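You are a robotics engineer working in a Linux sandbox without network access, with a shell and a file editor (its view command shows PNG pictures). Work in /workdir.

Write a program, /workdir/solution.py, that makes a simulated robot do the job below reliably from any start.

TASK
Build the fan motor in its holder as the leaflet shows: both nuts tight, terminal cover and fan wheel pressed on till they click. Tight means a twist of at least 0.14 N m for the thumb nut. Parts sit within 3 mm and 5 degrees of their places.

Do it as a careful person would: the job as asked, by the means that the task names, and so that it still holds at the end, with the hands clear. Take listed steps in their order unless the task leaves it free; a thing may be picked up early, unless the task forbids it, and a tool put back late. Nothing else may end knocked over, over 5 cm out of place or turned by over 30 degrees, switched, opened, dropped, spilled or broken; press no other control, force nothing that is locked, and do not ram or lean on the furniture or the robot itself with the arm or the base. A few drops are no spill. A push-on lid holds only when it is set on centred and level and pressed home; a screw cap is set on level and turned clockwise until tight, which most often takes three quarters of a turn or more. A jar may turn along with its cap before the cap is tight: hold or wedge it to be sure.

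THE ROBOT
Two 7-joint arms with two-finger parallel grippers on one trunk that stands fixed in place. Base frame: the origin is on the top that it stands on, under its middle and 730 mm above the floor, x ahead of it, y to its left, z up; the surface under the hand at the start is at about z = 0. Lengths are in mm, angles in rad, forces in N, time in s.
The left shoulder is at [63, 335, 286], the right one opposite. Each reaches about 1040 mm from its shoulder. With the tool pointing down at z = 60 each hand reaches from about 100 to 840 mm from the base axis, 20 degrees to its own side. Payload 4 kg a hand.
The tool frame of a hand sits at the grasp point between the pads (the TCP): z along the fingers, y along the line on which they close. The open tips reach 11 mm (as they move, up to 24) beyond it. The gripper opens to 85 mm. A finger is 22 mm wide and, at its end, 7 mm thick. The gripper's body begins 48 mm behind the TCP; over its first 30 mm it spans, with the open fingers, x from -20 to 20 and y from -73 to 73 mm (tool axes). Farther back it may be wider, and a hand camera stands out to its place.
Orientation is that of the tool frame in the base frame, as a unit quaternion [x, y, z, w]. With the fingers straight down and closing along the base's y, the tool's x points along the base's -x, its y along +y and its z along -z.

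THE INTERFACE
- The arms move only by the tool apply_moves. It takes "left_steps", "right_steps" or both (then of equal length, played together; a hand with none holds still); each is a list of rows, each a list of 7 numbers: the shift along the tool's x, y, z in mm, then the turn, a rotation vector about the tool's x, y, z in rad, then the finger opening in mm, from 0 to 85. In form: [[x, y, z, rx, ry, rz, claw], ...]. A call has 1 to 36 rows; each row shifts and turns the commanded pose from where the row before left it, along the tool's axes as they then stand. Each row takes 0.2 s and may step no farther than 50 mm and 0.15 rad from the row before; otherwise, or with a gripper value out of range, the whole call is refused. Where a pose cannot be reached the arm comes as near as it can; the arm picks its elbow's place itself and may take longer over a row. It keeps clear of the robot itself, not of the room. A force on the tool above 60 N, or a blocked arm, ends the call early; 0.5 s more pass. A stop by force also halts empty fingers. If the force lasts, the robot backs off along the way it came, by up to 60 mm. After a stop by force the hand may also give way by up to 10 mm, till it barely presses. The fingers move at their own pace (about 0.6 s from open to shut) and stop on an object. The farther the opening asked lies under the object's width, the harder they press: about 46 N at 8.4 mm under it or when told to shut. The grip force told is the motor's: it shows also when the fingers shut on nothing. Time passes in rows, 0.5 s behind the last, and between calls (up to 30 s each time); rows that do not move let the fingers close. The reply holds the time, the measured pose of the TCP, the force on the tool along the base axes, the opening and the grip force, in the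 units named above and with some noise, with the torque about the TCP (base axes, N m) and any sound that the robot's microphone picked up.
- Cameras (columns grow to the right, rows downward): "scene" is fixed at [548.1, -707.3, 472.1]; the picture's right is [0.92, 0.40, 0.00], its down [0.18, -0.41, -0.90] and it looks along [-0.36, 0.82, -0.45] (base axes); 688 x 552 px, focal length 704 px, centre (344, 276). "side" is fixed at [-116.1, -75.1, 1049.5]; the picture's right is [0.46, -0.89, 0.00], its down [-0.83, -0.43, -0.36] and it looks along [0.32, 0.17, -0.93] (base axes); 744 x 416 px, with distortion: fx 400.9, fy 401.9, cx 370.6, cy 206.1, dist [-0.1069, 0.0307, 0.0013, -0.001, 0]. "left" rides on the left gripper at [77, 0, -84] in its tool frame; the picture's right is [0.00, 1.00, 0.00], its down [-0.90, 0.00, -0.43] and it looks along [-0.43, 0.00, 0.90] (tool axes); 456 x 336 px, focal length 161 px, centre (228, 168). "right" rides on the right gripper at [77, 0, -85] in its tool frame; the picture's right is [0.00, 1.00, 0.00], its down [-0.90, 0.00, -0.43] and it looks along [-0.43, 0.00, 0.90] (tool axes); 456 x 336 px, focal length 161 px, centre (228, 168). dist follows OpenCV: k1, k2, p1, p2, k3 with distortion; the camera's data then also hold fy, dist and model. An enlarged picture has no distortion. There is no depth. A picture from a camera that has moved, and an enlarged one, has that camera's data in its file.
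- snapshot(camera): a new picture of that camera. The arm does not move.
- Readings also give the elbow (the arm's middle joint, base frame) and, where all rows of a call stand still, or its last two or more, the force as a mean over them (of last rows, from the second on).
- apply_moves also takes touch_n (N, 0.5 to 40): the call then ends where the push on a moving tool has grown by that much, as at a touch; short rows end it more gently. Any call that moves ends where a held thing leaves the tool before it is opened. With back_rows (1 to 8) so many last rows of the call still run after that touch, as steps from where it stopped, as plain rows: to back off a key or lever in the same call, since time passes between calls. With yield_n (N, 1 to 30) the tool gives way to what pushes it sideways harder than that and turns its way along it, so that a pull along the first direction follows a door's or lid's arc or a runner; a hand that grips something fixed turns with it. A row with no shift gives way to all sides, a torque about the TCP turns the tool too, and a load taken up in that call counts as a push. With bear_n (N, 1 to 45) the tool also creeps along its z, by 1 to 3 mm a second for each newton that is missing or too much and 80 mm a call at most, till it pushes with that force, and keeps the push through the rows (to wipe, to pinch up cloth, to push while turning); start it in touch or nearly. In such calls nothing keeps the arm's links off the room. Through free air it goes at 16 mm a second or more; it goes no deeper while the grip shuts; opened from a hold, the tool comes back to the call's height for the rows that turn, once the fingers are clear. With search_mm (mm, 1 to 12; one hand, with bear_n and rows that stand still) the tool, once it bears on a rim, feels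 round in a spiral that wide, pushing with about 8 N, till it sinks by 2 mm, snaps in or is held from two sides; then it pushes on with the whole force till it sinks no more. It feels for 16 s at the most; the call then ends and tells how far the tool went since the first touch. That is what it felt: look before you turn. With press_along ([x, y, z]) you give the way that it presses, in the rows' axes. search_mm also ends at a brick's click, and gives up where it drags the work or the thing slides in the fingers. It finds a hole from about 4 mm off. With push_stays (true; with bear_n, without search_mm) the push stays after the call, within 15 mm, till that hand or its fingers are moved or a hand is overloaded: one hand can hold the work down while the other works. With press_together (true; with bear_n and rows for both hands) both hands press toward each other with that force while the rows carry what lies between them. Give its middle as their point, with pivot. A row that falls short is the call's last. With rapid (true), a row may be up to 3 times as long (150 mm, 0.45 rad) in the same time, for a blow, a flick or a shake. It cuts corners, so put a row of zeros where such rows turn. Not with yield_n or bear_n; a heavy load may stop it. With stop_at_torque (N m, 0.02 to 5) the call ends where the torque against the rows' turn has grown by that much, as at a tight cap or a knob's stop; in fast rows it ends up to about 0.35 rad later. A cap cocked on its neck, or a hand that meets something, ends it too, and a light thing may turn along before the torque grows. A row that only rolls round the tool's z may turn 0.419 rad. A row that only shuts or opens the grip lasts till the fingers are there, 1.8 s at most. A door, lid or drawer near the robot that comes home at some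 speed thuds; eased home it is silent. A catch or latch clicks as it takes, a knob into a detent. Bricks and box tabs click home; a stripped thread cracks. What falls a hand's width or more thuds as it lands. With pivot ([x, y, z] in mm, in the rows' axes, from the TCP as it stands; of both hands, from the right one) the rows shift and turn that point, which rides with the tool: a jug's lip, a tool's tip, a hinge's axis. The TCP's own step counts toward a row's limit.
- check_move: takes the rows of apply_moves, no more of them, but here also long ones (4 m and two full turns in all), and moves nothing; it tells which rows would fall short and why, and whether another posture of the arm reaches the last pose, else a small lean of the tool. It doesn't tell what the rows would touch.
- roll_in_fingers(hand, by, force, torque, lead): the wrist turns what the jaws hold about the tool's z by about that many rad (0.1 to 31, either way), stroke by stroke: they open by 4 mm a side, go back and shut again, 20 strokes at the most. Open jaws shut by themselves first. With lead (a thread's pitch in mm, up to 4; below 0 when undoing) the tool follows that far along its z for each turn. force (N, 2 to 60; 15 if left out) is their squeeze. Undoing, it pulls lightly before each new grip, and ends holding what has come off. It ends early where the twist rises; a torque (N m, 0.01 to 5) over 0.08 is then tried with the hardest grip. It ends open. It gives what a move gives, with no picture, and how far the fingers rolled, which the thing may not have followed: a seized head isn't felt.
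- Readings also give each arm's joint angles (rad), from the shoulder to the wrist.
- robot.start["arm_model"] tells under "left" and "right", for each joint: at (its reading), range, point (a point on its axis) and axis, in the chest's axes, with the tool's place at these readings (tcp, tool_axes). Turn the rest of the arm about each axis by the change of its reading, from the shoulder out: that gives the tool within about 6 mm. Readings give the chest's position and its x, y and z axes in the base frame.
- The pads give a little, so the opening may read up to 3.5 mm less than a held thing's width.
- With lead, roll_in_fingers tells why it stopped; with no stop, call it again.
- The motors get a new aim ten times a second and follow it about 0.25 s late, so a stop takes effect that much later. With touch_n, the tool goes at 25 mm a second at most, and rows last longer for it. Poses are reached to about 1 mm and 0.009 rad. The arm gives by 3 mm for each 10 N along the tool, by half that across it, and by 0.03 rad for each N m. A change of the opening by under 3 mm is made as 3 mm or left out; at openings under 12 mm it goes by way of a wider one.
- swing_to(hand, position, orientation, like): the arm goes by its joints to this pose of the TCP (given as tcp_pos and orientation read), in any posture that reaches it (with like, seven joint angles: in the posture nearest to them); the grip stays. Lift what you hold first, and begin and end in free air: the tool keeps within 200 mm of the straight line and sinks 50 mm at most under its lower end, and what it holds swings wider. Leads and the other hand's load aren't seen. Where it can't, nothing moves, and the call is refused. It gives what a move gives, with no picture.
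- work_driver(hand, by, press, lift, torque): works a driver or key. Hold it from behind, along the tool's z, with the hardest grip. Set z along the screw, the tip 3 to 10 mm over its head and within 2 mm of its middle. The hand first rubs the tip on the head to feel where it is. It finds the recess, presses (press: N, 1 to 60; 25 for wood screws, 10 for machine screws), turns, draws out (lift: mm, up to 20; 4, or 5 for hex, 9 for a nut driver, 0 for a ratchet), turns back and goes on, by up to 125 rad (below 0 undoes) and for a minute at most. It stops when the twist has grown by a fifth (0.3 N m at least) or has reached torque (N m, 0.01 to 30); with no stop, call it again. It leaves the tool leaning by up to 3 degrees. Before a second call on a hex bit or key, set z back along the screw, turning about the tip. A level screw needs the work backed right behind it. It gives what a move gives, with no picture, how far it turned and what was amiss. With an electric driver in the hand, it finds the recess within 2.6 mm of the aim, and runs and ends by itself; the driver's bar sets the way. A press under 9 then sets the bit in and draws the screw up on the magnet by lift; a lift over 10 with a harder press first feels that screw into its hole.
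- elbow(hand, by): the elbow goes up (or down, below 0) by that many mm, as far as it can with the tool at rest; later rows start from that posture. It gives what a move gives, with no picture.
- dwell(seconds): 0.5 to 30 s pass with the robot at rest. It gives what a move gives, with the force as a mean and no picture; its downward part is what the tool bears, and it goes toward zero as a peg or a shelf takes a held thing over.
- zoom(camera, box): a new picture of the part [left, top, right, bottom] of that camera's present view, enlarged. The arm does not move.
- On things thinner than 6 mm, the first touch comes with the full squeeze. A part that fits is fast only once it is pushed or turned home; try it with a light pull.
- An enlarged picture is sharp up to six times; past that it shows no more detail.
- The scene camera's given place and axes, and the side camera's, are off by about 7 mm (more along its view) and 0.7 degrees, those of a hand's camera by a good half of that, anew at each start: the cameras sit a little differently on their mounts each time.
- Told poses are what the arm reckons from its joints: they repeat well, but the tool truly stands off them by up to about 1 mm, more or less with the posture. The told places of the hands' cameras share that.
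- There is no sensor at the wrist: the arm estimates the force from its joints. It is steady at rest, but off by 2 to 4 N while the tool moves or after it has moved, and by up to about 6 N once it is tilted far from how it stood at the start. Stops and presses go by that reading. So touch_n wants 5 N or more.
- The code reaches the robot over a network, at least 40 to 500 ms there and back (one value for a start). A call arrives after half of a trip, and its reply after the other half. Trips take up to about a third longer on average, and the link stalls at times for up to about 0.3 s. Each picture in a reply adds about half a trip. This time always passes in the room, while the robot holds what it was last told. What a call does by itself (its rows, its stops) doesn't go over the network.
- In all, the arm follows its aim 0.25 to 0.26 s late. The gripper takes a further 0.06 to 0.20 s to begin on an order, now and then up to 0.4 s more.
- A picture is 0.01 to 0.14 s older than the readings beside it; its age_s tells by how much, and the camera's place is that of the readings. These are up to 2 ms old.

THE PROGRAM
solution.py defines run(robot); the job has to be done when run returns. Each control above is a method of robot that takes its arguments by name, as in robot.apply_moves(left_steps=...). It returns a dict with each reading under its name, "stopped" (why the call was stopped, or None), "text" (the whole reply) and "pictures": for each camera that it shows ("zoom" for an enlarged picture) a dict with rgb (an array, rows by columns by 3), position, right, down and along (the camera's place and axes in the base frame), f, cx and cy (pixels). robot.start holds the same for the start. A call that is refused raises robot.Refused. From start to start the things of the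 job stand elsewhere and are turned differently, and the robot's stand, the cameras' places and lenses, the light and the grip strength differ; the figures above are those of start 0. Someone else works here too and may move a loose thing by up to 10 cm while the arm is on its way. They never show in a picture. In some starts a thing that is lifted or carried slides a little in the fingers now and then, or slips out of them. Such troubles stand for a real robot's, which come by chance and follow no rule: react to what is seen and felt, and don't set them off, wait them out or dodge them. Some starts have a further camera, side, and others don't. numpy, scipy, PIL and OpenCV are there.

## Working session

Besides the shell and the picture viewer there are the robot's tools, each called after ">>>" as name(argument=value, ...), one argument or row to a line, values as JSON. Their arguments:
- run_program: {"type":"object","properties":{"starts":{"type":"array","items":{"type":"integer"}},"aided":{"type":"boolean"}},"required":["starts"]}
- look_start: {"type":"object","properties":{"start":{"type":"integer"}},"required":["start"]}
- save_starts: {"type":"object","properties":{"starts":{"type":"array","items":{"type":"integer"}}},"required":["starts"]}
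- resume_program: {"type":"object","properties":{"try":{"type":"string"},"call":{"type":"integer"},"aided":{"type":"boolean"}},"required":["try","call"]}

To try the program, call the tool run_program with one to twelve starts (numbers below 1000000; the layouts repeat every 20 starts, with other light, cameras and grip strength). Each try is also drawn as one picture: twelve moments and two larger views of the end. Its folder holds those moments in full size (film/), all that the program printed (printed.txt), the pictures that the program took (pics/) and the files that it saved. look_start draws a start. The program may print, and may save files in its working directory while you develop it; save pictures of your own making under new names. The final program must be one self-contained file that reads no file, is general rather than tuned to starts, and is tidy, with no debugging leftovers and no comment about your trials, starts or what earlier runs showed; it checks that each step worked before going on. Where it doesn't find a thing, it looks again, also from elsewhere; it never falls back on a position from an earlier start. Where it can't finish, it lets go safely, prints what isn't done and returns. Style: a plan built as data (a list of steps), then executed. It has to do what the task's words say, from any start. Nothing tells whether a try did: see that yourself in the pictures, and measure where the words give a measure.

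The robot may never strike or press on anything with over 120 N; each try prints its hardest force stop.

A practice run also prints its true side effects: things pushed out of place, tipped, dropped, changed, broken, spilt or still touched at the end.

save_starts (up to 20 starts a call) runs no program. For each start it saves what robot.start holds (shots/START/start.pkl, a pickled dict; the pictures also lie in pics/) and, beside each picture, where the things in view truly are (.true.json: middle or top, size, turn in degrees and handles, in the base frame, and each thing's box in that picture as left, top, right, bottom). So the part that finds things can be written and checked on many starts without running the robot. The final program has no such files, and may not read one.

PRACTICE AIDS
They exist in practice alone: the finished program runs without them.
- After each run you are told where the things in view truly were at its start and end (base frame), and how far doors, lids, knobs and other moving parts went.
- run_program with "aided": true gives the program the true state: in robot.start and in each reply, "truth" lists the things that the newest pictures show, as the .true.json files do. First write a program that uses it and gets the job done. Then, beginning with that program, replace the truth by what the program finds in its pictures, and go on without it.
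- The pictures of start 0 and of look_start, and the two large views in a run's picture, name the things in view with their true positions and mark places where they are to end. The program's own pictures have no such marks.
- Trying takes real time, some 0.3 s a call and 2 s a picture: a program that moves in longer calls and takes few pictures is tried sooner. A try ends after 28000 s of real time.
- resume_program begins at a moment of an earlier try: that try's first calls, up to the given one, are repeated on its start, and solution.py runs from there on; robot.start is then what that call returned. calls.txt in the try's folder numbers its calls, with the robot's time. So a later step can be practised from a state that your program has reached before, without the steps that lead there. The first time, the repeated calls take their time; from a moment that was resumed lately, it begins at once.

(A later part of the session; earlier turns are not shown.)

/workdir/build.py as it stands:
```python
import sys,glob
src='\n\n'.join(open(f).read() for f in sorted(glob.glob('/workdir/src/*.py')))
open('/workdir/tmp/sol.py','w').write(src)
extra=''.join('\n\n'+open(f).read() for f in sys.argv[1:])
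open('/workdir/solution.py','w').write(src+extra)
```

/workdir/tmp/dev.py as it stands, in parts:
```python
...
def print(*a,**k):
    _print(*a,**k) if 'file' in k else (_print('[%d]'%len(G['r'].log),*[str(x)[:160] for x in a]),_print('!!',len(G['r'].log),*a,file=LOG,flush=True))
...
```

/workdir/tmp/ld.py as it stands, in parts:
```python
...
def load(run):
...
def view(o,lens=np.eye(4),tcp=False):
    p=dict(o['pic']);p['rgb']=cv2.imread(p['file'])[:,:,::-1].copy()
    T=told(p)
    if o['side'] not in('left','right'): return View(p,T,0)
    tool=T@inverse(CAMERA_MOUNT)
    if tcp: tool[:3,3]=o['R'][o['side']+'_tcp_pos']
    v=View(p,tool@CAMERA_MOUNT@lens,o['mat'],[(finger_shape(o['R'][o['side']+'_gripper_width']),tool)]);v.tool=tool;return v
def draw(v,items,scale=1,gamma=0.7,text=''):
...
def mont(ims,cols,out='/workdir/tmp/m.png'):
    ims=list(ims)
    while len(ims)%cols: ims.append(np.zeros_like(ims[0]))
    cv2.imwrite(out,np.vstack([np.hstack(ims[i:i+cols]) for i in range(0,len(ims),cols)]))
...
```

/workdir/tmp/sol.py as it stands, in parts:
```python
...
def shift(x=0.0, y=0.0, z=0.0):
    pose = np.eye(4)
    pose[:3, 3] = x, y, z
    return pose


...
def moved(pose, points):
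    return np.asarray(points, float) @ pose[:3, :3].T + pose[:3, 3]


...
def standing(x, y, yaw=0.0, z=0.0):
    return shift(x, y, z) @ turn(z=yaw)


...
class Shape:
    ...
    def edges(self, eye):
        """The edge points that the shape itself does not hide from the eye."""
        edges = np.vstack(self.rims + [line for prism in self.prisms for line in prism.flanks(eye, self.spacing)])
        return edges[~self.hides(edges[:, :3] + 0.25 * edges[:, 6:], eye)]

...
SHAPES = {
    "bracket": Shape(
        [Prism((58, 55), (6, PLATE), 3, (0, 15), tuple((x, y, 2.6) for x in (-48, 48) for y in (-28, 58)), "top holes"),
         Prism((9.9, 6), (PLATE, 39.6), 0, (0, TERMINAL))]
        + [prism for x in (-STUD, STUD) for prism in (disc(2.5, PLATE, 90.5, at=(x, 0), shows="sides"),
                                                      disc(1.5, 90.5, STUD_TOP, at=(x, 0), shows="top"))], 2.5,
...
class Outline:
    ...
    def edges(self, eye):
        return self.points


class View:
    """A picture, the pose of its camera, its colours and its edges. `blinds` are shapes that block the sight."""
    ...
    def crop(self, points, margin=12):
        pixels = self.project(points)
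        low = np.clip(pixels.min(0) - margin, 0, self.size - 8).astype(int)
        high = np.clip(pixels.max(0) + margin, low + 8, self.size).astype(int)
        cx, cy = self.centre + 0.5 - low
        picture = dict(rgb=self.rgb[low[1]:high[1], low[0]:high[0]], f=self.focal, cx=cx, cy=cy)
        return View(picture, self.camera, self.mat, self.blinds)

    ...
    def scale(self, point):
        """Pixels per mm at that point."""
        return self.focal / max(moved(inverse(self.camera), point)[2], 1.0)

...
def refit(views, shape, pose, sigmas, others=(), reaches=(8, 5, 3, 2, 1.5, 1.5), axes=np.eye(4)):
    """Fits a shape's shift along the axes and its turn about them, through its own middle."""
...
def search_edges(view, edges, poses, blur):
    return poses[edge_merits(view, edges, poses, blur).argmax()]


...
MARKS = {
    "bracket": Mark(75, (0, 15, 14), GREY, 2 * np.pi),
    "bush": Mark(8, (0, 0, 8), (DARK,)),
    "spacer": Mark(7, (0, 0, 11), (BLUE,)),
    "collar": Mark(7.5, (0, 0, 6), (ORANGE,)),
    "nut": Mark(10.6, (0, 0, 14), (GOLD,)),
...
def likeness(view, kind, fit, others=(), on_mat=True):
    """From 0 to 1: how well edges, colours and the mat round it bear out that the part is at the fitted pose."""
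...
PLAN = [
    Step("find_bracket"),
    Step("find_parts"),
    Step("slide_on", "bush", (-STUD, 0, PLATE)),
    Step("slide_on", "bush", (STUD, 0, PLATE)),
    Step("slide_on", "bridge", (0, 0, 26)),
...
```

```bash
cd /workdir && for s in 38 39 40; do echo "=== $s"; awk '/INJECTED/{f=1} f' runs/025_start$s/trace.txt | grep -v "fit watch_motor\|likeness\|fit height" | cut -c1-230 | head -60; done
```

```text
=== 38
!! 236 slide on rotor: INJECTED drop at 29 mm
  stock 4 strap(421,308) spacer(411,-111) cover(399,30) spacer(363,15) nut(171,-18) nut(240,291) collar(143,243) fan(70,-142) rotor(185,150/90)  
  inspect rotor calls 270 289 [185. 150.  15.] -> [185.9 148.1  14.2] tilt 90  rest 0.43 tumb 0.46
  pick rotor right [223. 141.  14.] lean 40 50 w 30 (0.0, 0.0) cost 2.67 call 289 staging
   fit pick rotor pic 295 [0.3  0.34 0.  ] [0.  0.  0.5] sup 0.65 257
   fit pick rotor pic 299 [0.35 0.08 0.  ] [ 0.   0.  -0.3] sup 0.82 204
    holds 30.0 25.1
  inspect rotor calls 306 326 [280.   0.  38.] -> [280.3  -0.4  38. ] tilt 0  rest 0.61
  pick rotor left [280.  -0.   0.] lean 0 0 w 15 (0.0, 0.0) cost 0.04 call 326 
   fit pick rotor pic 330 [-0.19  0.18  0.  ] [0. 0. 0.] sup 0.83 254
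   fit pick rotor pic 334 [-0.27  0.39  0.  ] [0. 0. 0.] sup 0.66 177
    holds 14.8 30.1
   fit watch_held rotor pic 339 [-0.01  0.04 -0.02] [ 0.  -0.1  0. ] sup 0.96 150
   > 342 lower {'touch_n': 12} at [-0.1 -0.3 24.8] F [2.5 0.8 1.6] w 14.8  the force on the tool changed by as much as was asked; the   
     height 1.0
STEP 7 slide on spacer call 347 t 731.8
  pick spacer left [363.  15.   0.] lean 0 0 w 12.3 (0.0, 0.0) cost 0.0 call 347 
   fit pick spacer pic 351 [ 0.06 -0.04  0.  ] [0. 0. 0.] sup 0.91 165
   fit pick spacer pic 355 [0.13 0.45 0.  ] [0. 0. 0.] sup 0.7 152
    holds 12.5 34.1
  key 38 /workdir/runs/025_start38
!! 360 slide on spacer: INJECTED drop at 22 mm
  stock 4 strap(422,307) cover(399,30) spacer(411,-111) collar(143,243) nut(171,-18) nut(240,291) fan(70,-142) spacer(368,-276/90)  
  inspect spacer calls 394 414 [ 411. -111.   10.] -> [ 410.7 -111.     9.5] tilt 0  rest 0.89
  inspect spacer calls 414 434 [ 368. -276.    6.] -> [ 368.4 -276.     6.1] tilt 90  rest 0.00 tumb 0.00
!! 434 slide on spacer: the spacer is not where it was seen
     height None
  stock 4 spacer(411,-112) cover(399,29) collar(143,243) nut(240,291) nut(171,-18) strap(421,307) fan(70,-142) spacer(365,-253/90)  
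  inspect spacer calls 474 494 [ 411. -112.   10.] -> [ 410.7 -111.     9.5] tilt 0  rest 0.90
  inspect spacer calls 494 516 [ 365. -253.    6.] -> [ 365.1 -253.1    6.1] tilt 90  rest 0.00 tumb 0.00
!! 516 slide on spacer: the spacer is not where it was seen
!! 516 slide on spacer failed 3 times. Not done: slide on spacer, slide on spacer, slide on collar, slide on strap, slide on nut, screw tight nut, slide on nut, screw tight nut, slide on cover, press home cover, slide on fan, pres
END t 1110.3 cpu 118.09 MB 338
=== 39
!! 191 slide on spacer: INJECTED drop at 45 mm
  stock 4 strap(375,-142) nut(461,68) nut(130,-95) cover(54,-110) spacer(311,158) collar(387,-71) spacer(241,169) fan(339,-260)  
  inspect spacer calls 225 245 [311. 158.  10.] -> [310.6 158.1   9.5] tilt 0  rest 0.88
  inspect spacer calls 245 265 [241. 169.  10.] -> [240.7 168.7   9.5] tilt 0  rest 0.80
  pick spacer left [311. 158.   0.] lean 0 0 w 12.3 (0.0, 0.0) cost 0.26 call 265 
   fit pick spacer pic 270 [ 0.16 -0.21  0.  ] [0. 0. 0.] sup 0.91 164
   fit pick spacer pic 274 [0.07 0.07 0.  ] [0. 0. 0.] sup 0.85 149
    holds 12.4 29.5
   fit watch_held spacer pic 279 [-0.04 -0.04 -0.15] [ 0.   0.1 -0. ] sup 0.86 137
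   > 282 lower {'touch_n': 12} at [-28.    0.5  53.9] F [-0.4  0.3  1.9] w 12.1  the force on the tool changed by as much as was asked; the   
     height 0.17
STEP 8 slide on spacer call 287 t 601.5
  pick spacer right [241. 169.   0.] lean 0 0 w 12.3 (0.0, 0.0) cost 0.5 call 287 
   fit pick spacer pic 292 [ 0.19 -0.25  0.  ] [0. 0. 0.] sup 0.78 165
   fit pick spacer pic 296 [ 0.42 -0.53  0.  ] [0. 0. 0.] sup 0.74 133
    holds 12.1 25.8
  key 39 /workdir/runs/025_start39
!! 302 slide on spacer: INJECTED drop at 38 mm
  stock 4 nut(461,68) cover(54,-110) nut(130,-95) collar(387,-72) fan(339,-261) strap(376,-142) spacer(417,-362/90)  
  inspect spacer calls 337 357 [ 417. -362.    6.] -> [ 417.2 -362.1    6.2] tilt 90  rest 0.00 tumb 0.00
!! 357 slide on spacer: the spacer is not where it was seen
     height None
  stock 4 strap(375,-142) nut(130,-96) cover(54,-110) nut(461,67) collar(387,-71) fan(339,-261) spacer(420,-377/90)  
  inspect spacer calls 397 420 [ 420. -377.    6.] -> [ 419.7 -377.2    6.2] tilt 90  rest 0.00 tumb 0.00
!! 420 slide on spacer: the spacer is not where it was seen
!! 420 slide on spacer failed 3 times. Not done: slide on spacer, slide on collar, slide on strap, slide on nut, screw tight nut, slide on nut, screw tight nut, slide on cover, press home cover, slide on fan, press home fan, check
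END t 911.5 cpu 65.45 MB 334
=== 40
!! 285 slide on spacer: INJECTED drop at 31 mm
  stock 4 nut(423,-13) nut(321,275) fan(459,-139) strap(108,-130) cover(196,-200) collar(239,-196) spacer(418,-332/90)  
  inspect spacer calls 320 339 [ 418. -332.    6.] -> [ 418.  -332.5    6.1] tilt 90  rest 0.00 tumb 0.00
!! 339 slide on spacer: the spacer is not where it was seen
     height None
  stock 4 nut(423,-13) nut(321,275) fan(459,-139) strap(108,-129) collar(239,-196) cover(196,-200) spacer(418,-310/90)  
  inspect spacer calls 379 399 [ 418. -310.    6.] -> [ 417.6 -310.4    6.1] tilt 90  rest 0.00 tumb 0.00
!! 399 slide on spacer: the spacer is not where it was seen
!! 399 slide on spacer failed 3 times. Not done: slide on spacer, slide on collar, slide on strap, slide on nut, screw tight nut, slide on nut, screw tight nut, slide on cover, press home cover, slide on fan, press home fan, check
END t 976.2 cpu 82.52 MB 336
```

```bash
cd /workdir && cat tmp/t9.py tmp/surv.py tmp/hunt.py tmp/ld.py tmp/gr.py; python tmp/t9.py 025_start38:418 025_start39:341 025_start40:324
```

```text
import sys; sys.path.insert(0,'/workdir/tmp')
from ld import *
PAL=np.array([(90,160,90),(200,200,200),(30,30,30),(255,80,0),(0,200,220),(0,120,255),(0,0,220),(255,255,255),(128,0,128)],np.uint8)
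ims=[]
for run,call in [x.split(':') for x in sys.argv[1:]]:
    d,out=load('/workdir/runs/'+run); c=[o for o in out if o['call']>=int(call)][0]; v=view(c)
    ims.append((draw(v,[],1,0.7,run[-7:]+' %d'%c['call']),PAL[v.colours]))
mont([a for a,b in ims]+[b for a,b in ims],len(ims))
# offline: sightings of a kind in the survey views of a run, per round.  surv.py RUN kind [first call]
import sys; sys.path.insert(0,'/workdir/tmp')
from ld import *
def overviews(run,first=0):
    d,out=load(run); S=pickle.load(open(run+'/states.pkl','rb'))
    tiles=[o for o in out if o['tag']=='survey' and o['call']>=first]
    for k in range(0,len(tiles)-5,6):
        vs=[view(o,S['lens'][o['side']=='right']) for o in tiles[k:k+6]]; v=vs[0]
        rgb=np.vstack([np.hstack([x.rgb for x in vs[r:r+3]]) for r in (0,3)])
        w=View(dict(tiles[k]['pic'],rgb=rgb),v.camera,v.mat,v.blinds); w.tool=v.tool
        yield tiles[k]['call'],w
if __name__=='__main__':
    run,kind=sys.argv[1:3]; n=0
    for call,v in overviews('/workdir/runs/'+run,int(sys.argv[3])):
        f=[(s,k,p) for k,r in enumerate(rests(kind)) for s,p in sightings(v,kind,(),r)]; f.sort(key=lambda x:-x[0])
        print(call,' '.join('%.2f/%d(%.0f,%.0f)'%(s,k,*moved(p,SHAPES[kind].middle)[:2]) for s,k,p in f[:5])); n+=1
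        if n>=int((sys.argv+[4])[4]): break
# offline hunt: hunt.py RUN huntcall kind [n survey views]
import sys,time; sys.path.insert(0,'/workdir/tmp')
from surv import *
def scout(run,call):
    S=pickle.load(open(run+'/states.pkl','rb')); st=max((pickle.loads(x) for x in S['states'].values()),key=lambda s:s['call'] if s['call']<=call else -1)
    B=Scout.__new__(Scout); B.motor=st['motor']; B.fitted=[Thing(*x) for x in st['fitted']]; B.loose=[Thing(*x) for x in st['loose']]; return B,S,st
if __name__=='__main__':
    run='/workdir/runs/'+sys.argv[1]; call=int(sys.argv[2]); kind=sys.argv[3]
    B,S,st=scout(run,call); d,out=load(run)
    vs=[v for c,v in overviews(run,st['call']) if c<=call]
    near=[view(o,S['lens'][o['side']=='right']) for o in out if o['call']>call and o['tag']==''][:int((sys.argv+[3])[4])]
    t=time.time(); print(len(vs),[(*s.round().astype(int).tolist(),round(B.things_gap(np.array([(*s,0)])))) for s in B.stray_spots(vs+near,kind)][:12],time.time()-t)
import pickle,glob,json,sys
sys.path.insert(0,'/workdir/tmp')
from sol import *
mat_tone=(lambda f,c={}: lambda p: c.setdefault(id(p['rgb']),(p,f(p)))[1] if id(p['rgb']) not in c else c[id(p['rgb'])][1])(mat_tone)
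def load(run):
    d=pickle.load(open(run+'/log.pkl','rb'))
    files=[f for f in sorted(glob.glob(run+'/pics/*.png'),key=lambda f:int(f.split('/')[-1].split('_')[0])) if not f.split('/')[-1].startswith('000_')]
    out=[];R=dict(d['start']);k=0
    for i,e in enumerate(d['log']):
        if 'reply' not in e: continue
        R.update({a:b for a,b in e['reply'].items() if a!='pictures'})
        for c,p in e['reply']['pictures'].items():
            p=dict(p);p['file']=files[k];k+=1
            side=e['kw'].get('camera')
            out.append(dict(mat=mat_tone(d['start']['pictures'][side]) if side in('left','right') else 0,pic=p,side=side,tag=e['tag'],R=dict(R),call=i+1,extra=e.get('extra')))
    return d,out
def told(p):
    T=shift(*p['position']);T[:3,:3]=Rotation.from_matrix(np.array([p[k] for k in('right','down','along')]).T).as_matrix();return T
def view(o,lens=np.eye(4),tcp=False):
    p=dict(o['pic']);p['rgb']=cv2.imread(p['file'])[:,:,::-1].copy()
    T=told(p)
    if o['side'] not in('left','right'): return View(p,T,0)
    tool=T@inverse(CAMERA_MOUNT)
    if tcp: tool[:3,3]=o['R'][o['side']+'_tcp_pos']
    v=View(p,tool@CAMERA_MOUNT@lens,o['mat'],[(finger_shape(o['R'][o['side']+'_gripper_width']),tool)]);v.tool=tool;return v
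def draw(v,items,scale=1,gamma=0.7,text=''):
    im=(255*(v.rgb[:,:,::-1]/255.)**gamma).astype(np.uint8)
    im=cv2.resize(im,None,fx=scale,fy=scale,interpolation=cv2.INTER_CUBIC)
    for it in items:
        shape,pose=it[:2]
        e=v.edges(shape,pose,it[2] if len(it)>2 else ())
        for u in (v.project(moved(pose,e[:,:3]))+0.5)*scale-0.5:
            cv2.circle(im,(int(u[0]*16),int(u[1]*16)),14 if scale>1 else 8,(255,0,255),-1,cv2.LINE_AA,4)
    if text: cv2.putText(im,text,(3,14),0,0.45,(0,255,255),1)
    return im
def truth(layout):
    T={}
    for f in sorted(glob.glob(f'/workdir/shots/{layout%20}/pics/*.true.json')):
        for t in json.load(open(f))['things']: T[(t['name'],tuple(t['centre']))]=t
    out=[]
    for t in T.values():
        k=t['name'].split()[-1].replace('wheel','fan')
        if k in SHAPES:
            P=standing(*t['centre'][:2],np.radians(t['yaw']))
            if k=='stator': P=P@shift(y=-19)
            if k=='bracket': P=P@shift(y=-15)
            out.append((k,P))
    return out
def mont(ims,cols,out='/workdir/tmp/m.png'):
    ims=list(ims)
    while len(ims)%cols: ims.append(np.zeros_like(ims[0]))
    cv2.imwrite(out,np.vstack([np.hstack(ims[i:i+cols]) for i in range(0,len(ims),cols)]))
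def tilt(pose): return np.arccos(np.clip(pose[2,2],-1,1))
def heading(p): return np.arctan2(p[1,0],p[0,0])
np.set_printoptions(precision=2,suppress=True,linewidth=170)
# offline: redo the inspections of a run and ask for a grasp.  gr.py RUN [indices]
import sys,time; sys.path.insert(0,'/workdir/tmp')
from hunt import *
from fake import Fake
import sol
def builder(run,call,d):
    _,S,st=scout(run,call); B=Builder(Fake(d['start']),[]); B.tried=[]; B.motor=st['motor']; B.fitted=[Thing(*x) for x in st['fitted']]
    B.clutter=S['clutter'].astype(float); return B,S,st
def true(d,a,b,kind,near):
    c=[np.array(t['centre']) for e in d['log'][a:b] for t in (e.get('reply',{}).get('truth') or []) if isinstance(t,dict) and kind in t['name'] and 'bracket' not in t['name']]
    return min(c,key=lambda x:np.linalg.norm(x-near)) if c else None
def main(name,idx,pics=True):
    run='/workdir/runs/'+name; d,out=load(run); S=pickle.load(open(run+'/states.pkl','rb')); ims=[]
    for n,I in enumerate(S['insp']):
        if idx and n not in idx: continue
        B,S,st=builder(run,I['a'],d); na=1+len(B.fitted)
        B.motor=I['others'][0][1]; B.loose=[Thing(k,p) for k,p in I['others'][na:]]
        vs=[view(o,S['lens'][o['side']=='right']) for o in out if I['a']<o['call']<=I['b']]
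        B.views_round=lambda *a:vs; t=Thing(I['kind'],I['start']); B.loose.append(t); t0=time.time(); sc=[]
        rp,tp=sol.resting_pose,sol.tumbled_pose
        sol.resting_pose=lambda *a:(lambda r:(sc.append('rest %.2f'%r[0]),r)[1])(rp(*a)); sol.tumbled_pose=lambda *a:(lambda r:(sc.append('tumb %.2f'%r[0]),r)[1])(tp(*a))
        try: B.inspect(t); ok=True
        except Trouble as e: ok=False
        finally: sol.resting_pose,sol.tumbled_pose=rp,tp
        print(name,n,I['kind'],I['a'],len(vs),sc,ok,t.middle.round(1),'motor',moved(inverse(B.motor),t.middle).round(),'tilt %.0f'%np.degrees(tilt(t.pose)),'true',true(d,I['a'],I['b'],I['kind'],t.middle),'%.0fs'%(time.time()-t0),end=' ')
        ims+=[cv2.resize(draw(v,[(t.shape,t.pose,B.solids(t))] if ok else [],1,0.6,f'{name[-7:]} {n}'),(342,252)) for v in (vs[:1]+vs[len(vs)//2:][:1])]
        if ok:
            got=[]; B.pick=lambda g:got.append(g); B.set_down=lambda *a:None; t0=time.time()
            try:
                g=B.grasp_for(PLAN[st['index']],[t]) if PLAN[st['index']].kind==t.kind else None
                if g: got.append(g)
                else: B.rearrange(t)
                g=got[0]; print('GRASP',g.hand.side,g.thing.kind,'lean %.0f'%(180-np.degrees(tilt(g.thing.pose@g.tool))),g.grip.width,g.grip.tips,g.grip.slack,'goal z %.0f tilt %.0f'%(g.goal[2,3],np.degrees(tilt(g.goal))),'%.0fs'%(time.time()-t0))
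            except Trouble as e: print(e)
        else: print()
    return ims
if __name__=='__main__':
    ims=[]
    for a in sys.argv[1:]:
        a=a.split(':'); ims+=main(a[0],[int(x) for x in a[1:]])
    mont(ims[:16],4)
```

View /workdir/tmp/m.png

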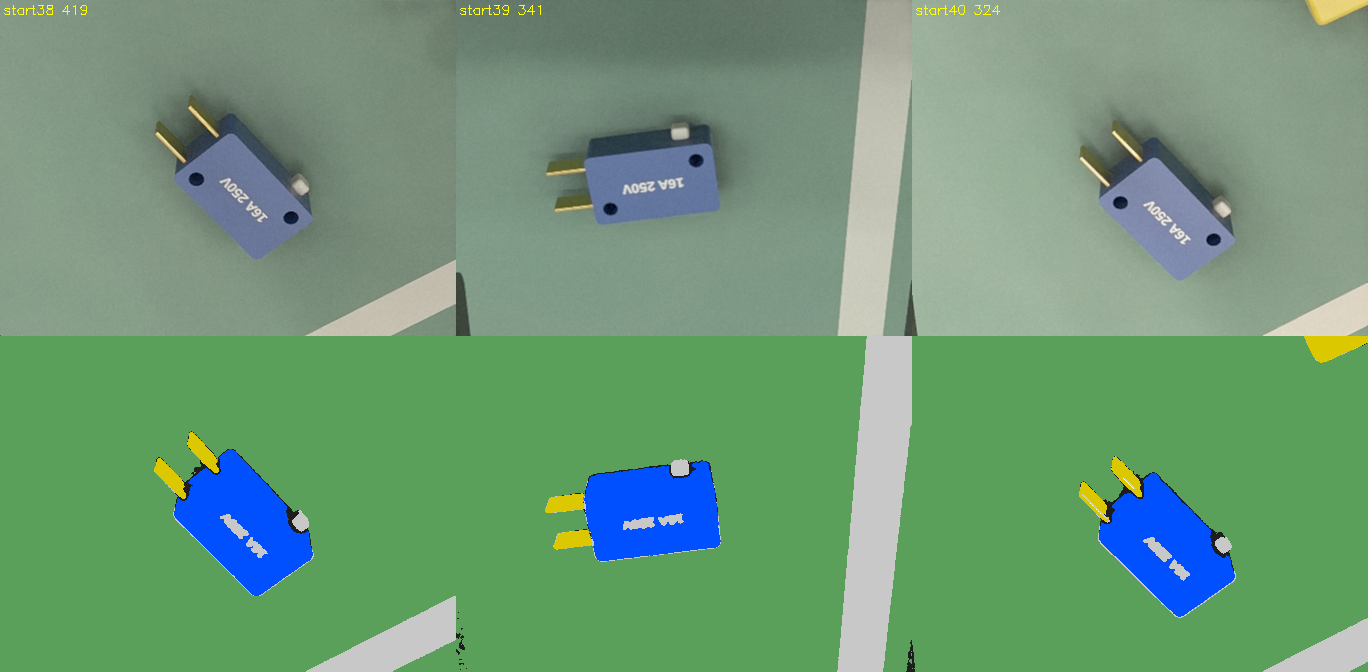

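```bash
cd /workdir && for s in 37 ; do echo "=== $s"; awk '/INJECTED/{f=1} f' runs/025_start$s/trace.txt | grep -v "fit watch_motor\|likeness\|fit height" | cut -c1-230 | head -90; done; grep -B12 -A14 "does not show on its stud" runs/025_start37/trace.txt | cut -c1-200 | head -60
```

```text
=== 37
!! 366 slide on nut: INJECTED drop at 17 mm
  stock 4 cover(343,-160) fan(380,-276) nut(322,96)  
  inspect nut calls 400 424 [322.  96.  10.] -> [322.1  95.9   9.8] tilt 0  rest 0.00
!! 424 slide on nut: the nut is not where it was seen
     height None
  stock 4 cover(343,-160) fan(381,-276) nut(389,-222)  
  inspect nut calls 463 483 [ 389. -222.   10.] -> [ 388.5 -229.4    9.2] tilt 90  rest 0.59
  pick fan right [ 378. -278.    0.] lean 0 0 w 22 (0.0, 0.0) cost 0.17 call 483 staging
   fit pick fan pic 488 [-0.2  -0.22  0.  ] [ 0.   0.  -0.1] sup 0.83 300
   fit pick fan pic 492 [0.21 0.27 0.  ] [ 0.  0. -0.] sup 0.72 213
    holds 21.6 24.8
   > 498 set_down {'touch_n': 7} at [-187.2  -95.5    0.5] F [-0.2 -1.  -0.5] w 21.6  the force on the tool changed by as much as was asked; the   
  inspect nut calls 500 520 [ 389. -229.    9.] -> [ 388.8 -229.4    8.8] tilt 91  rest 0.66
  pick nut right [ 399. -228.    9.] lean 1 0 w 21.5 (0.0, 0.0) cost 0.21 call 520 staging
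   fit pick nut pic 525 [-0.36 -0.35  0.  ] [0.  0.  0.1] sup 0.61 173
   fit pick nut pic 529 [-0.56 -0.27  0.  ] [0. 0. 1.] sup 0.55 156
    holds 21.2 20.6
   > 534 set_down {'touch_n': 7} at [   2.4 -110.2    9.5] F [-0.1 -0.6 -0.9] w 21.2  the force on the tool changed by as much as was asked; the   
  inspect nut calls 536 556 [220.   0.  11.] -> [219.4   1.6   9.8] tilt 90  rest 0.59
  pick nut left [227.   8.  10.] lean 40 50 w 21.5 (0.0, 0.0) cost 2.71 call 556 staging
   fit pick nut pic 560 [0.29 0.42 0.  ] [ 0.   0.  -0.3] sup 0.52 131
   fit pick nut pic 564 [-0.45 -0.26  0.  ] [ 0.   0.  -0.2] sup 0.68 89
    holds 21.2 24.6
   > 569 set_down {'touch_n': 7} at [129.5 -58.8   0.4] F [ 1.  -0.2 -0.6] w 21.2  the force on the tool changed by as much as was asked; the   
  inspect nut calls 571 590 [ 280. -120.   10.] -> [ 280.2 -119.2    9.8] tilt 0  rest 0.76
  pick nut right [ 280. -119.    0.] lean 0 0 w 21.5 (0.0, 0.0) cost 0.31 call 590 
   fit pick nut pic 595 [-0.11 -0.58  0.  ] [0. 0. 0.] sup 0.76 113
   fit pick nut pic 599 [-0.1  -0.12  0.  ] [0. 0. 0.] sup 0.5 125
    holds 22.0 30.7
   fit watch_held nut pic 604 [ 0.    0.02 -0.1 ] [-0.   0.1 -0. ] sup 0.92 117
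   > 607 lower {'touch_n': 12} at [27.6  0.2 87. ] F [ 0.2  1.  -1.1] w 22.0  the force on the tool changed by as much as was asked; the   
     height None
!! 612 slide on nut: the nut does not show at its seat
!! 612 slide on nut failed 3 times. Not done: slide on nut, screw tight nut, slide on cover, press home cover, slide on fan, press home fan, check motor
END t 1329.0 cpu 119.62 MB 261
   fit height_on_motor nut pic 292 [ 0.16 -0.02 -0.68] [0.1 0.  0. ] sup 0.58 123
     likeness 0.55
   fit height_on_motor nut pic 292 [ 0.16 -0.02 -0.68] [0.1 0.  0. ] sup 0.58 123
     likeness 0.55
     height 0.32
STEP 12 screw tight nut call 292 t 580.9
   fit watch_motor pic 296 [ 0.54 -0.16  0.38] [ 0.    0.   -0.14] [] sup 0.77 940
   fit height_on_motor nut pic 297 [ 0.15 -0.05  0.52] [0.2 0.  0. ] sup 0.47 120
     likeness 0.44
   fit height_on_motor nut pic 297 [ 0.15 -0.05  0.52] [0.2 0.  0. ] sup 0.47 120
     likeness 0.44
     height None
!! 297 screw tight nut: the nut does not show on its stud
   fit watch_motor pic 302 [-0.11 -0.13 -0.02] [ 0.    0.   -0.01] [] sup 0.76 930
   fit height_on_motor nut pic 303 [0.14 0.01 0.22] [0.2 0.  0. ] sup 0.52 121
     likeness 0.49
   fit height_on_motor nut pic 303 [0.14 0.01 0.22] [0.2 0.  0. ] sup 0.52 121
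     likeness 0.49
     height 3.22
   > 327 carry_out {} at [-28.2   0.7 116.8] F [ 0.3 -1.3 -2.1] w 32.8   fingers rolled: 0.803 strokes: 1
   fit watch_motor pic 330 [-0.16  0.11 -0.13] [ 0.  0. -0.] [] sup 0.69 1001
   fit height_on_motor nut pic 331 [ 0.39 -0.07  0.38] [0.1 0.  0. ] sup 0.64 120
     likeness 0.61
   fit height_on_motor nut pic 331 [ 0.39 -0.07  0.38] [0.1 0.  0. ] sup 0.64 120
     likeness 0.61
     height 0.38
!! 331 screw tight nut: the nut is not tight yet
```

```bash
cd /workdir && cat tmp/fitpics.py tmp/t4.py; python tmp/fitpics.py 3 025_start37:297 025_start37:612 025_start43:784 025_start37:331 025_start37:303 025_start37:292; grep -A3 "pic 612" runs/025_start37/trace.txt;  grep -A1 "pic 784" runs/025_start43/trace.txt
```

```text
import sys; sys.path.insert(0,'/workdir/tmp')
from ld import *
def fitpic(run,call,size=(456,336),which=-1,overlay=True):
    run='/workdir/runs/'+run
    d,out=load(run); S=pickle.load(open(run+'/states.pkl','rb'))
    o=[o for o in out if o['call']==call][0]
    v=view(o); fs=[f for f in S['fits'] if f['call']==call]
    items=[]
    if fs and overlay:
        f=fs[which]; v.camera=f['camera']; v.blinds=[(v.blinds[0][0],f['tool'])]
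        items=[(SHAPES[f['kind']],f['pose'],[(SHAPES[k],p) for k,p in f['others']])]
    return cv2.resize(draw(v,items,1,0.55,f"{run[-7:]} {call} "+(f"{fs[which]['who']} {fs[which]['support']:.2f}" if fs else '')),size)
if __name__=='__main__':
    a=sys.argv[2:]; mont([fitpic(*x.split(':')[:1],int(x.split(':')[1]),overlay=not x.endswith(':n')) for x in a],int(sys.argv[1]))
# likeness of present and absent parts over their seats
import sys; sys.path.insert(0,'/workdir/tmp')
from ld import *
import collections
D=collections.defaultdict(list)
for run in sys.argv[1:]:
    S=pickle.load(open(run+'/states.pkl','rb')); d,out=load(run); st={k:pickle.loads(v) for k,v in S['states'].items()}
    for i,step in enumerate(PLAN):
        if step.action!='slide_on' or f's{i}' not in st: continue
        for present in (0,1):
            s=st.get(f's{i+present}')
            if s is None or (i==2 and not present): continue
            f=[f for f in S['fits'] if f['who']=='height_on_motor' and f['call']<=s['call']][-1]
            o=[o for o in out if o['call']==f['call']-1][0]; v=view(o,S['lens'][o['side']=='right'])
            shape=SHAPES[step.kind]; fitted=st[f's{i}']['fitted']
            pose=s['motor']@(s['fitted'][-1][1] if present else shift(*step.seat))
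            others=[(SHAPES['bracket'],s['motor'])]+[(SHAPES[k],s['motor']@p) for k,p in fitted]
            yaws=np.arange(0,MARKS['fan'].period,.04) if step.kind=='fan' else [0]
            poses=[pose@standing(0,0,y,z) for z in np.arange(step.entry-step.seat[2]+1) for y in yaws]
            p=search_edges(v,v.edges(shape,pose,others),poses,2.)
            fit=refit([v],shape,p,(.4,.4,2,.01,.01,.02*bool(MARKS[step.kind].period)),others)
            D[step.kind,present].append('%.2f@%.0f'%(likeness(v,step.kind,fit,others,on_mat=False),fit.pose[2,3]-pose[2,3]))
for k in sorted(D): print(k,' '.join(D[k]))
   fit height_on_motor nut pic 612 [ 0.18 -0.05 -0.49] [0. 0. 0.] sup 0.56 120
     likeness 0.41
   fit height_on_motor nut pic 612 [ 0.18 -0.05 -0.49] [0. 0. 0.] sup 0.56 120
     likeness 0.41
     height None
!! 612 slide on nut: the nut does not show at its seat
   fit height_on_motor nut pic 784 [ 0.16 -0.05  0.03] [0.  0.1 0. ] sup 0.47 122
     likeness 0.45
   fit height_on_motor nut pic 784 [ 0.16 -0.05  0.03] [0.  0.1 0. ] sup 0.47 122
     likeness 0.45
```

View /workdir/tmp/m.png

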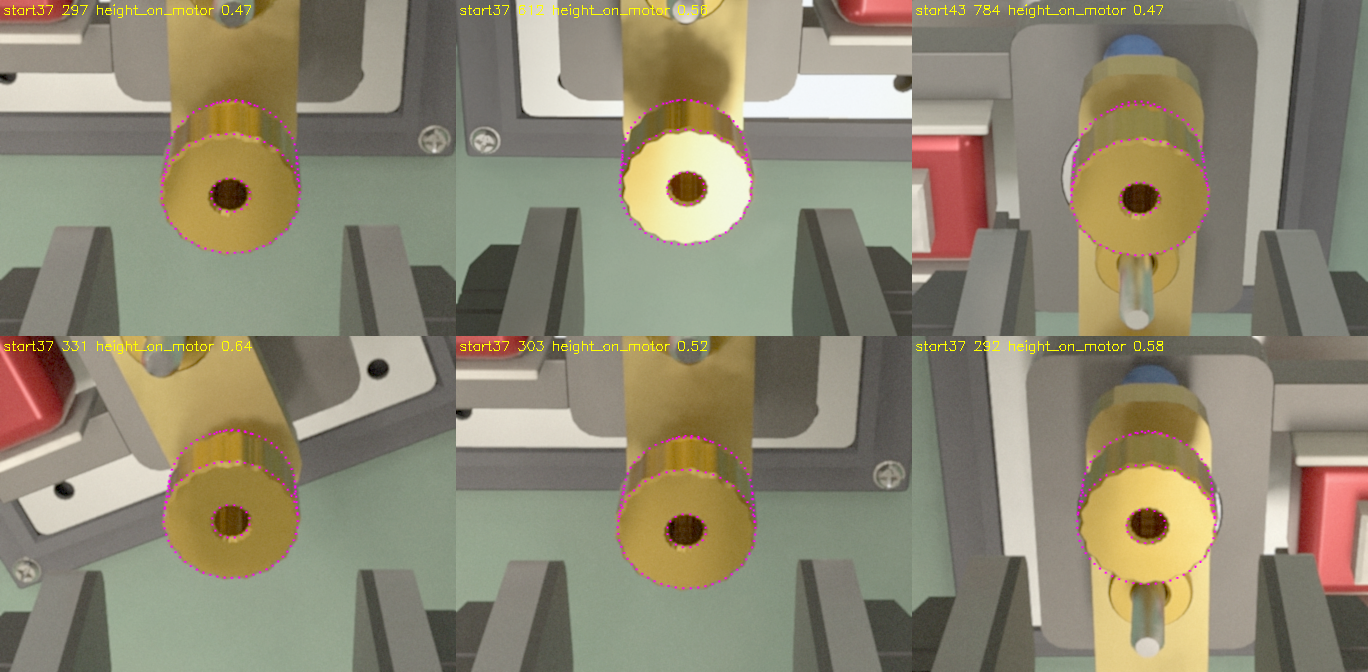

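```bash
cd /workdir && python build.py >/dev/null && cat > tmp/t11.py <<'E'
# margins of height_on_motor, present against absent, for variants
import sys; sys.path.insert(0,'/workdir/tmp')
from ld import *
import collections, multiprocessing as mp
def small(v,k):
    if k==1: return v
    rgb=cv2.resize(v.rgb,None,fx=1/k,fy=1/k,interpolation=cv2.INTER_AREA); kx=v.rgb.shape[1]/rgb.shape[1]
    w=View(dict(rgb=rgb,f=v.focal/kx,cx=(v.centre[0]+.5)/kx,cy=(v.centre[1]+.5)/kx),v.camera,v.mat,v.blinds); return w
def one(run):
    R=[]
    try: S=pickle.load(open(run+'/states.pkl','rb')); d,out=load(run)
    except Exception: return R
    st={k:pickle.loads(v) for k,v in S['states'].items()}
    for i,step in enumerate(PLAN):
        if step.action!='slide_on' or f's{i}' not in st or step.kind not in KINDS: continue
        for present in (0,1):
            s=st.get(f's{i+present}')
            if s is None or (i==2 and not present): continue
            f=[f for f in S['fits'] if f['who']=='height_on_motor' and f['call']<=s['call']]
            if not f: continue
            f=f[-1]
            o=[o for o in out if o['call']==f['call']-1+present]
            if not o: continue
            o=o[0]; v0=view(o,S['lens'][o['side']=='right'])
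            shape=SHAPES[step.kind]; fitted=st[f's{i}']['fitted']
            pose=s['motor']@(s['fitted'][-1][1] if present else shift(*step.seat))
            others=[(SHAPES['bracket'],s['motor'])]+[(SHAPES[k],s['motor']@p) for k,p in fitted]
            yaws=np.arange(0,MARKS['fan'].period,.04) if step.kind=='fan' else [0]
            poses=[pose@standing(0,0,y,z) for z in np.arange(step.entry-step.seat[2]+3) for y in yaws]
            r=[]
            for k in (1,1.5,2):
                v=small(v0,k) if present else v0
                p=search_edges(v,v.edges(shape,pose,others),poses,2.)
                fit=refit([v],shape,p,(.4,.4,2,.01,.01,.02*bool(MARKS[step.kind].period)),others)
                r+=[likeness(v,step.kind,fit,others,on_mat=False),fit.support]
            R.append((step.kind,present,v0.scale(pose[:3,3]),*r))
    return R
KINDS=sys.argv[1].split(',')
if __name__=='__main__':
    D=collections.defaultdict(list)
    with mp.Pool(4) as p:
        for R in p.map(one,sys.argv[2:]):
            for r in R: D[r[:2]].append(r[2:])
    for k in sorted(D):
        a=np.array(D[k]); print(k,len(a),'scale %.1f'%a[:,0].mean(),'min',a[:,1:].min(0),'med',np.median(a[:,1:],0),'max',a[:,1:].max(0))
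E
nproc; time python tmp/t11.py bush,bridge,stator,rotor,spacer,collar,strap,nut,cover,fan runs/022_* runs/025_* 2>&1 | tail -30
```

```text
2
('bridge', 0) 20 scale 2.0 min [0.1 0.1 0.1 0.1 0.1 0.1] med [0.18 0.18 0.18 0.18 0.18 0.18] max [0.22 0.22 0.22 0.22 0.22 0.22]
('bridge', 1) 19 scale 3.6 min [0.31 0.31 0.35 0.35 0.65 0.65] med [0.85 0.85 0.89 0.89 0.91 0.91] max [0.9  0.91 0.94 0.95 0.94 0.95]
('bush', 0) 24 scale 1.9 min [0.   0.09 0.   0.09 0.   0.09] med [0.02 0.17 0.02 0.17 0.02 0.17] max [0.11 0.25 0.11 0.25 0.11 0.25]
('bush', 1) 44 scale 4.4 min [0.41 0.46 0.35 0.4  0.35 0.42] med [0.56 0.58 0.6  0.65 0.79 0.83] max [0.95 0.97 0.93 0.96 0.93 0.99]
('collar', 0) 14 scale 2.4 min [0.   0.38 0.   0.38 0.   0.38] med [0.   0.45 0.   0.45 0.   0.45] max [0.   0.72 0.   0.72 0.   0.72]
('collar', 1) 14 scale 5.2 min [0.16 0.22 0.33 0.43 0.32 0.44] med [0.75 0.78 0.79 0.82 0.76 0.8 ] max [0.88 0.89 0.85 0.88 0.87 0.89]
('cover', 0) 12 scale 2.1 min [0.12 0.28 0.12 0.28 0.12 0.28] med [0.23 0.47 0.23 0.47 0.23 0.47] max [0.57 0.72 0.57 0.72 0.57 0.72]
('cover', 1) 10 scale 5.2 min [0.55 0.56 0.5  0.5  0.36 0.37] med [0.73 0.75 0.85 0.86 0.91 0.92] max [0.94 0.94 0.97 0.97 1.   1.  ]
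('fan', 0) 10 scale 2.7 min [0.   0.13 0.   0.13 0.   0.13] med [0.03 0.2  0.03 0.2  0.03 0.2 ] max [0.06 0.24 0.06 0.24 0.06 0.24]
('fan', 1) 8 scale 1.6 min [0.69 0.73 0.8  0.84 0.81 0.84] med [0.72 0.75 0.81 0.85 0.83 0.87] max [0.83 0.87 0.87 0.91 0.88 0.92]
('nut', 0) 28 scale 2.5 min [0.   0.07 0.   0.07 0.   0.07] med [0.13 0.19 0.13 0.19 0.13 0.19] max [0.37 0.44 0.37 0.44 0.37 0.44]
('nut', 1) 26 scale 5.7 min [0.35 0.4  0.37 0.42 0.39 0.45] med [0.62 0.66 0.7  0.75 0.78 0.83] max [0.75 0.81 0.8  0.85 0.88 0.95]
('rotor', 0) 19 scale 2.0 min [0.3  0.39 0.3  0.39 0.3  0.39] med [0.34 0.44 0.34 0.44 0.34 0.44] max [0.42 0.53 0.42 0.53 0.42 0.53]
('rotor', 1) 17 scale 3.2 min [0.72 0.73 0.54 0.58 0.81 0.86] med [0.85 0.92 0.85 0.92 0.86 0.92] max [0.9  0.97 0.92 0.97 0.9  0.96]
('spacer', 0) 33 scale 2.3 min [0.   0.14 0.   0.14 0.   0.14] med [0.   0.23 0.   0.23 0.   0.23] max [0.05 0.38 0.05 0.38 0.05 0.38]
('spacer', 1) 30 scale 5.0 min [0.   0.23 0.03 0.33 0.03 0.33] med [0.78 0.81 0.81 0.85 0.82 0.87] max [0.88 0.95 0.86 0.93 0.87 0.91]
('stator', 0) 19 scale 2.2 min [0.09 0.11 0.09 0.11 0.09 0.11] med [0.15 0.18 0.15 0.18 0.15 0.18] max [0.22 0.22 0.22 0.22 0.22 0.22]
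('stator', 1) 19 scale 2.7 min [0.62 0.62 0.53 0.54 0.59 0.59] med [0.93 0.93 0.93 0.94 0.92 0.93] max [0.97 0.97 0.97 0.97 0.96 0.97]
('strap', 0) 14 scale 2.5 min [0.   0.12 0.   0.12 0.   0.12] med [0.   0.21 0.   0.21 0.   0.21] max [0.02 0.27 0.02 0.27 0.02 0.27]
('strap', 1) 14 scale 3.7 min [0.67 0.72 0.84 0.88 0.85 0.87] med [0.91 0.95 0.92 0.96 0.92 0.96] max [0.95 0.98 0.94 0.98 0.95 0.98]
real	0m21.718s
user	0m38.730s
sys	0m3.424s
```

```bash
cd /workdir && cat > tmp/t12.py <<'E'
import sys; sys.path.insert(0,'/workdir/tmp')
from ld import *
ims=[]
for run in sys.argv[2:]:
    try: S=pickle.load(open(run+'/states.pkl','rb')); d,out=load(run)
    except Exception: continue
    st={k:pickle.loads(v) for k,v in S['states'].items()}; i=int(sys.argv[1]); step=PLAN[i]
    s=st.get(f's{i}')
    if s is None: continue
    f=[f for f in S['fits'] if f['who']=='height_on_motor' and f['call']<=s['call']][-1]
    o=[o for o in out if o['call']==f['call']-1][0]; v=view(o,S['lens'][o['side']=='right'])
    shape=SHAPES[step.kind]; pose=s['motor']@shift(*step.seat)
    others=[(SHAPES['bracket'],s['motor'])]+[(SHAPES[k],s['motor']@p) for k,p in s['fitted']]
    poses=[pose@standing(0,0,0,z) for z in np.arange(step.entry-step.seat[2]+3)]
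    p=search_edges(v,v.edges(shape,pose,others),poses,2.)
    fit=refit([v],shape,p,(.4,.4,2,.01,.01,.02),others); l=likeness(v,step.kind,fit,others,on_mat=False)
    w=v.crop(moved(pose,shape.corners),40)
    ims.append(cv2.resize(draw(w,[(shape,fit.pose,others)],3,.6,'%s %.2f %.2f h%.1f'%(run[-2:],l,fit.support,fit.pose[2,3]-pose[2,3])),(300,300)))
mont(ims,4)
E
python tmp/t12.py 15 runs/022_* runs/025_*
```

```text
(no output)
```

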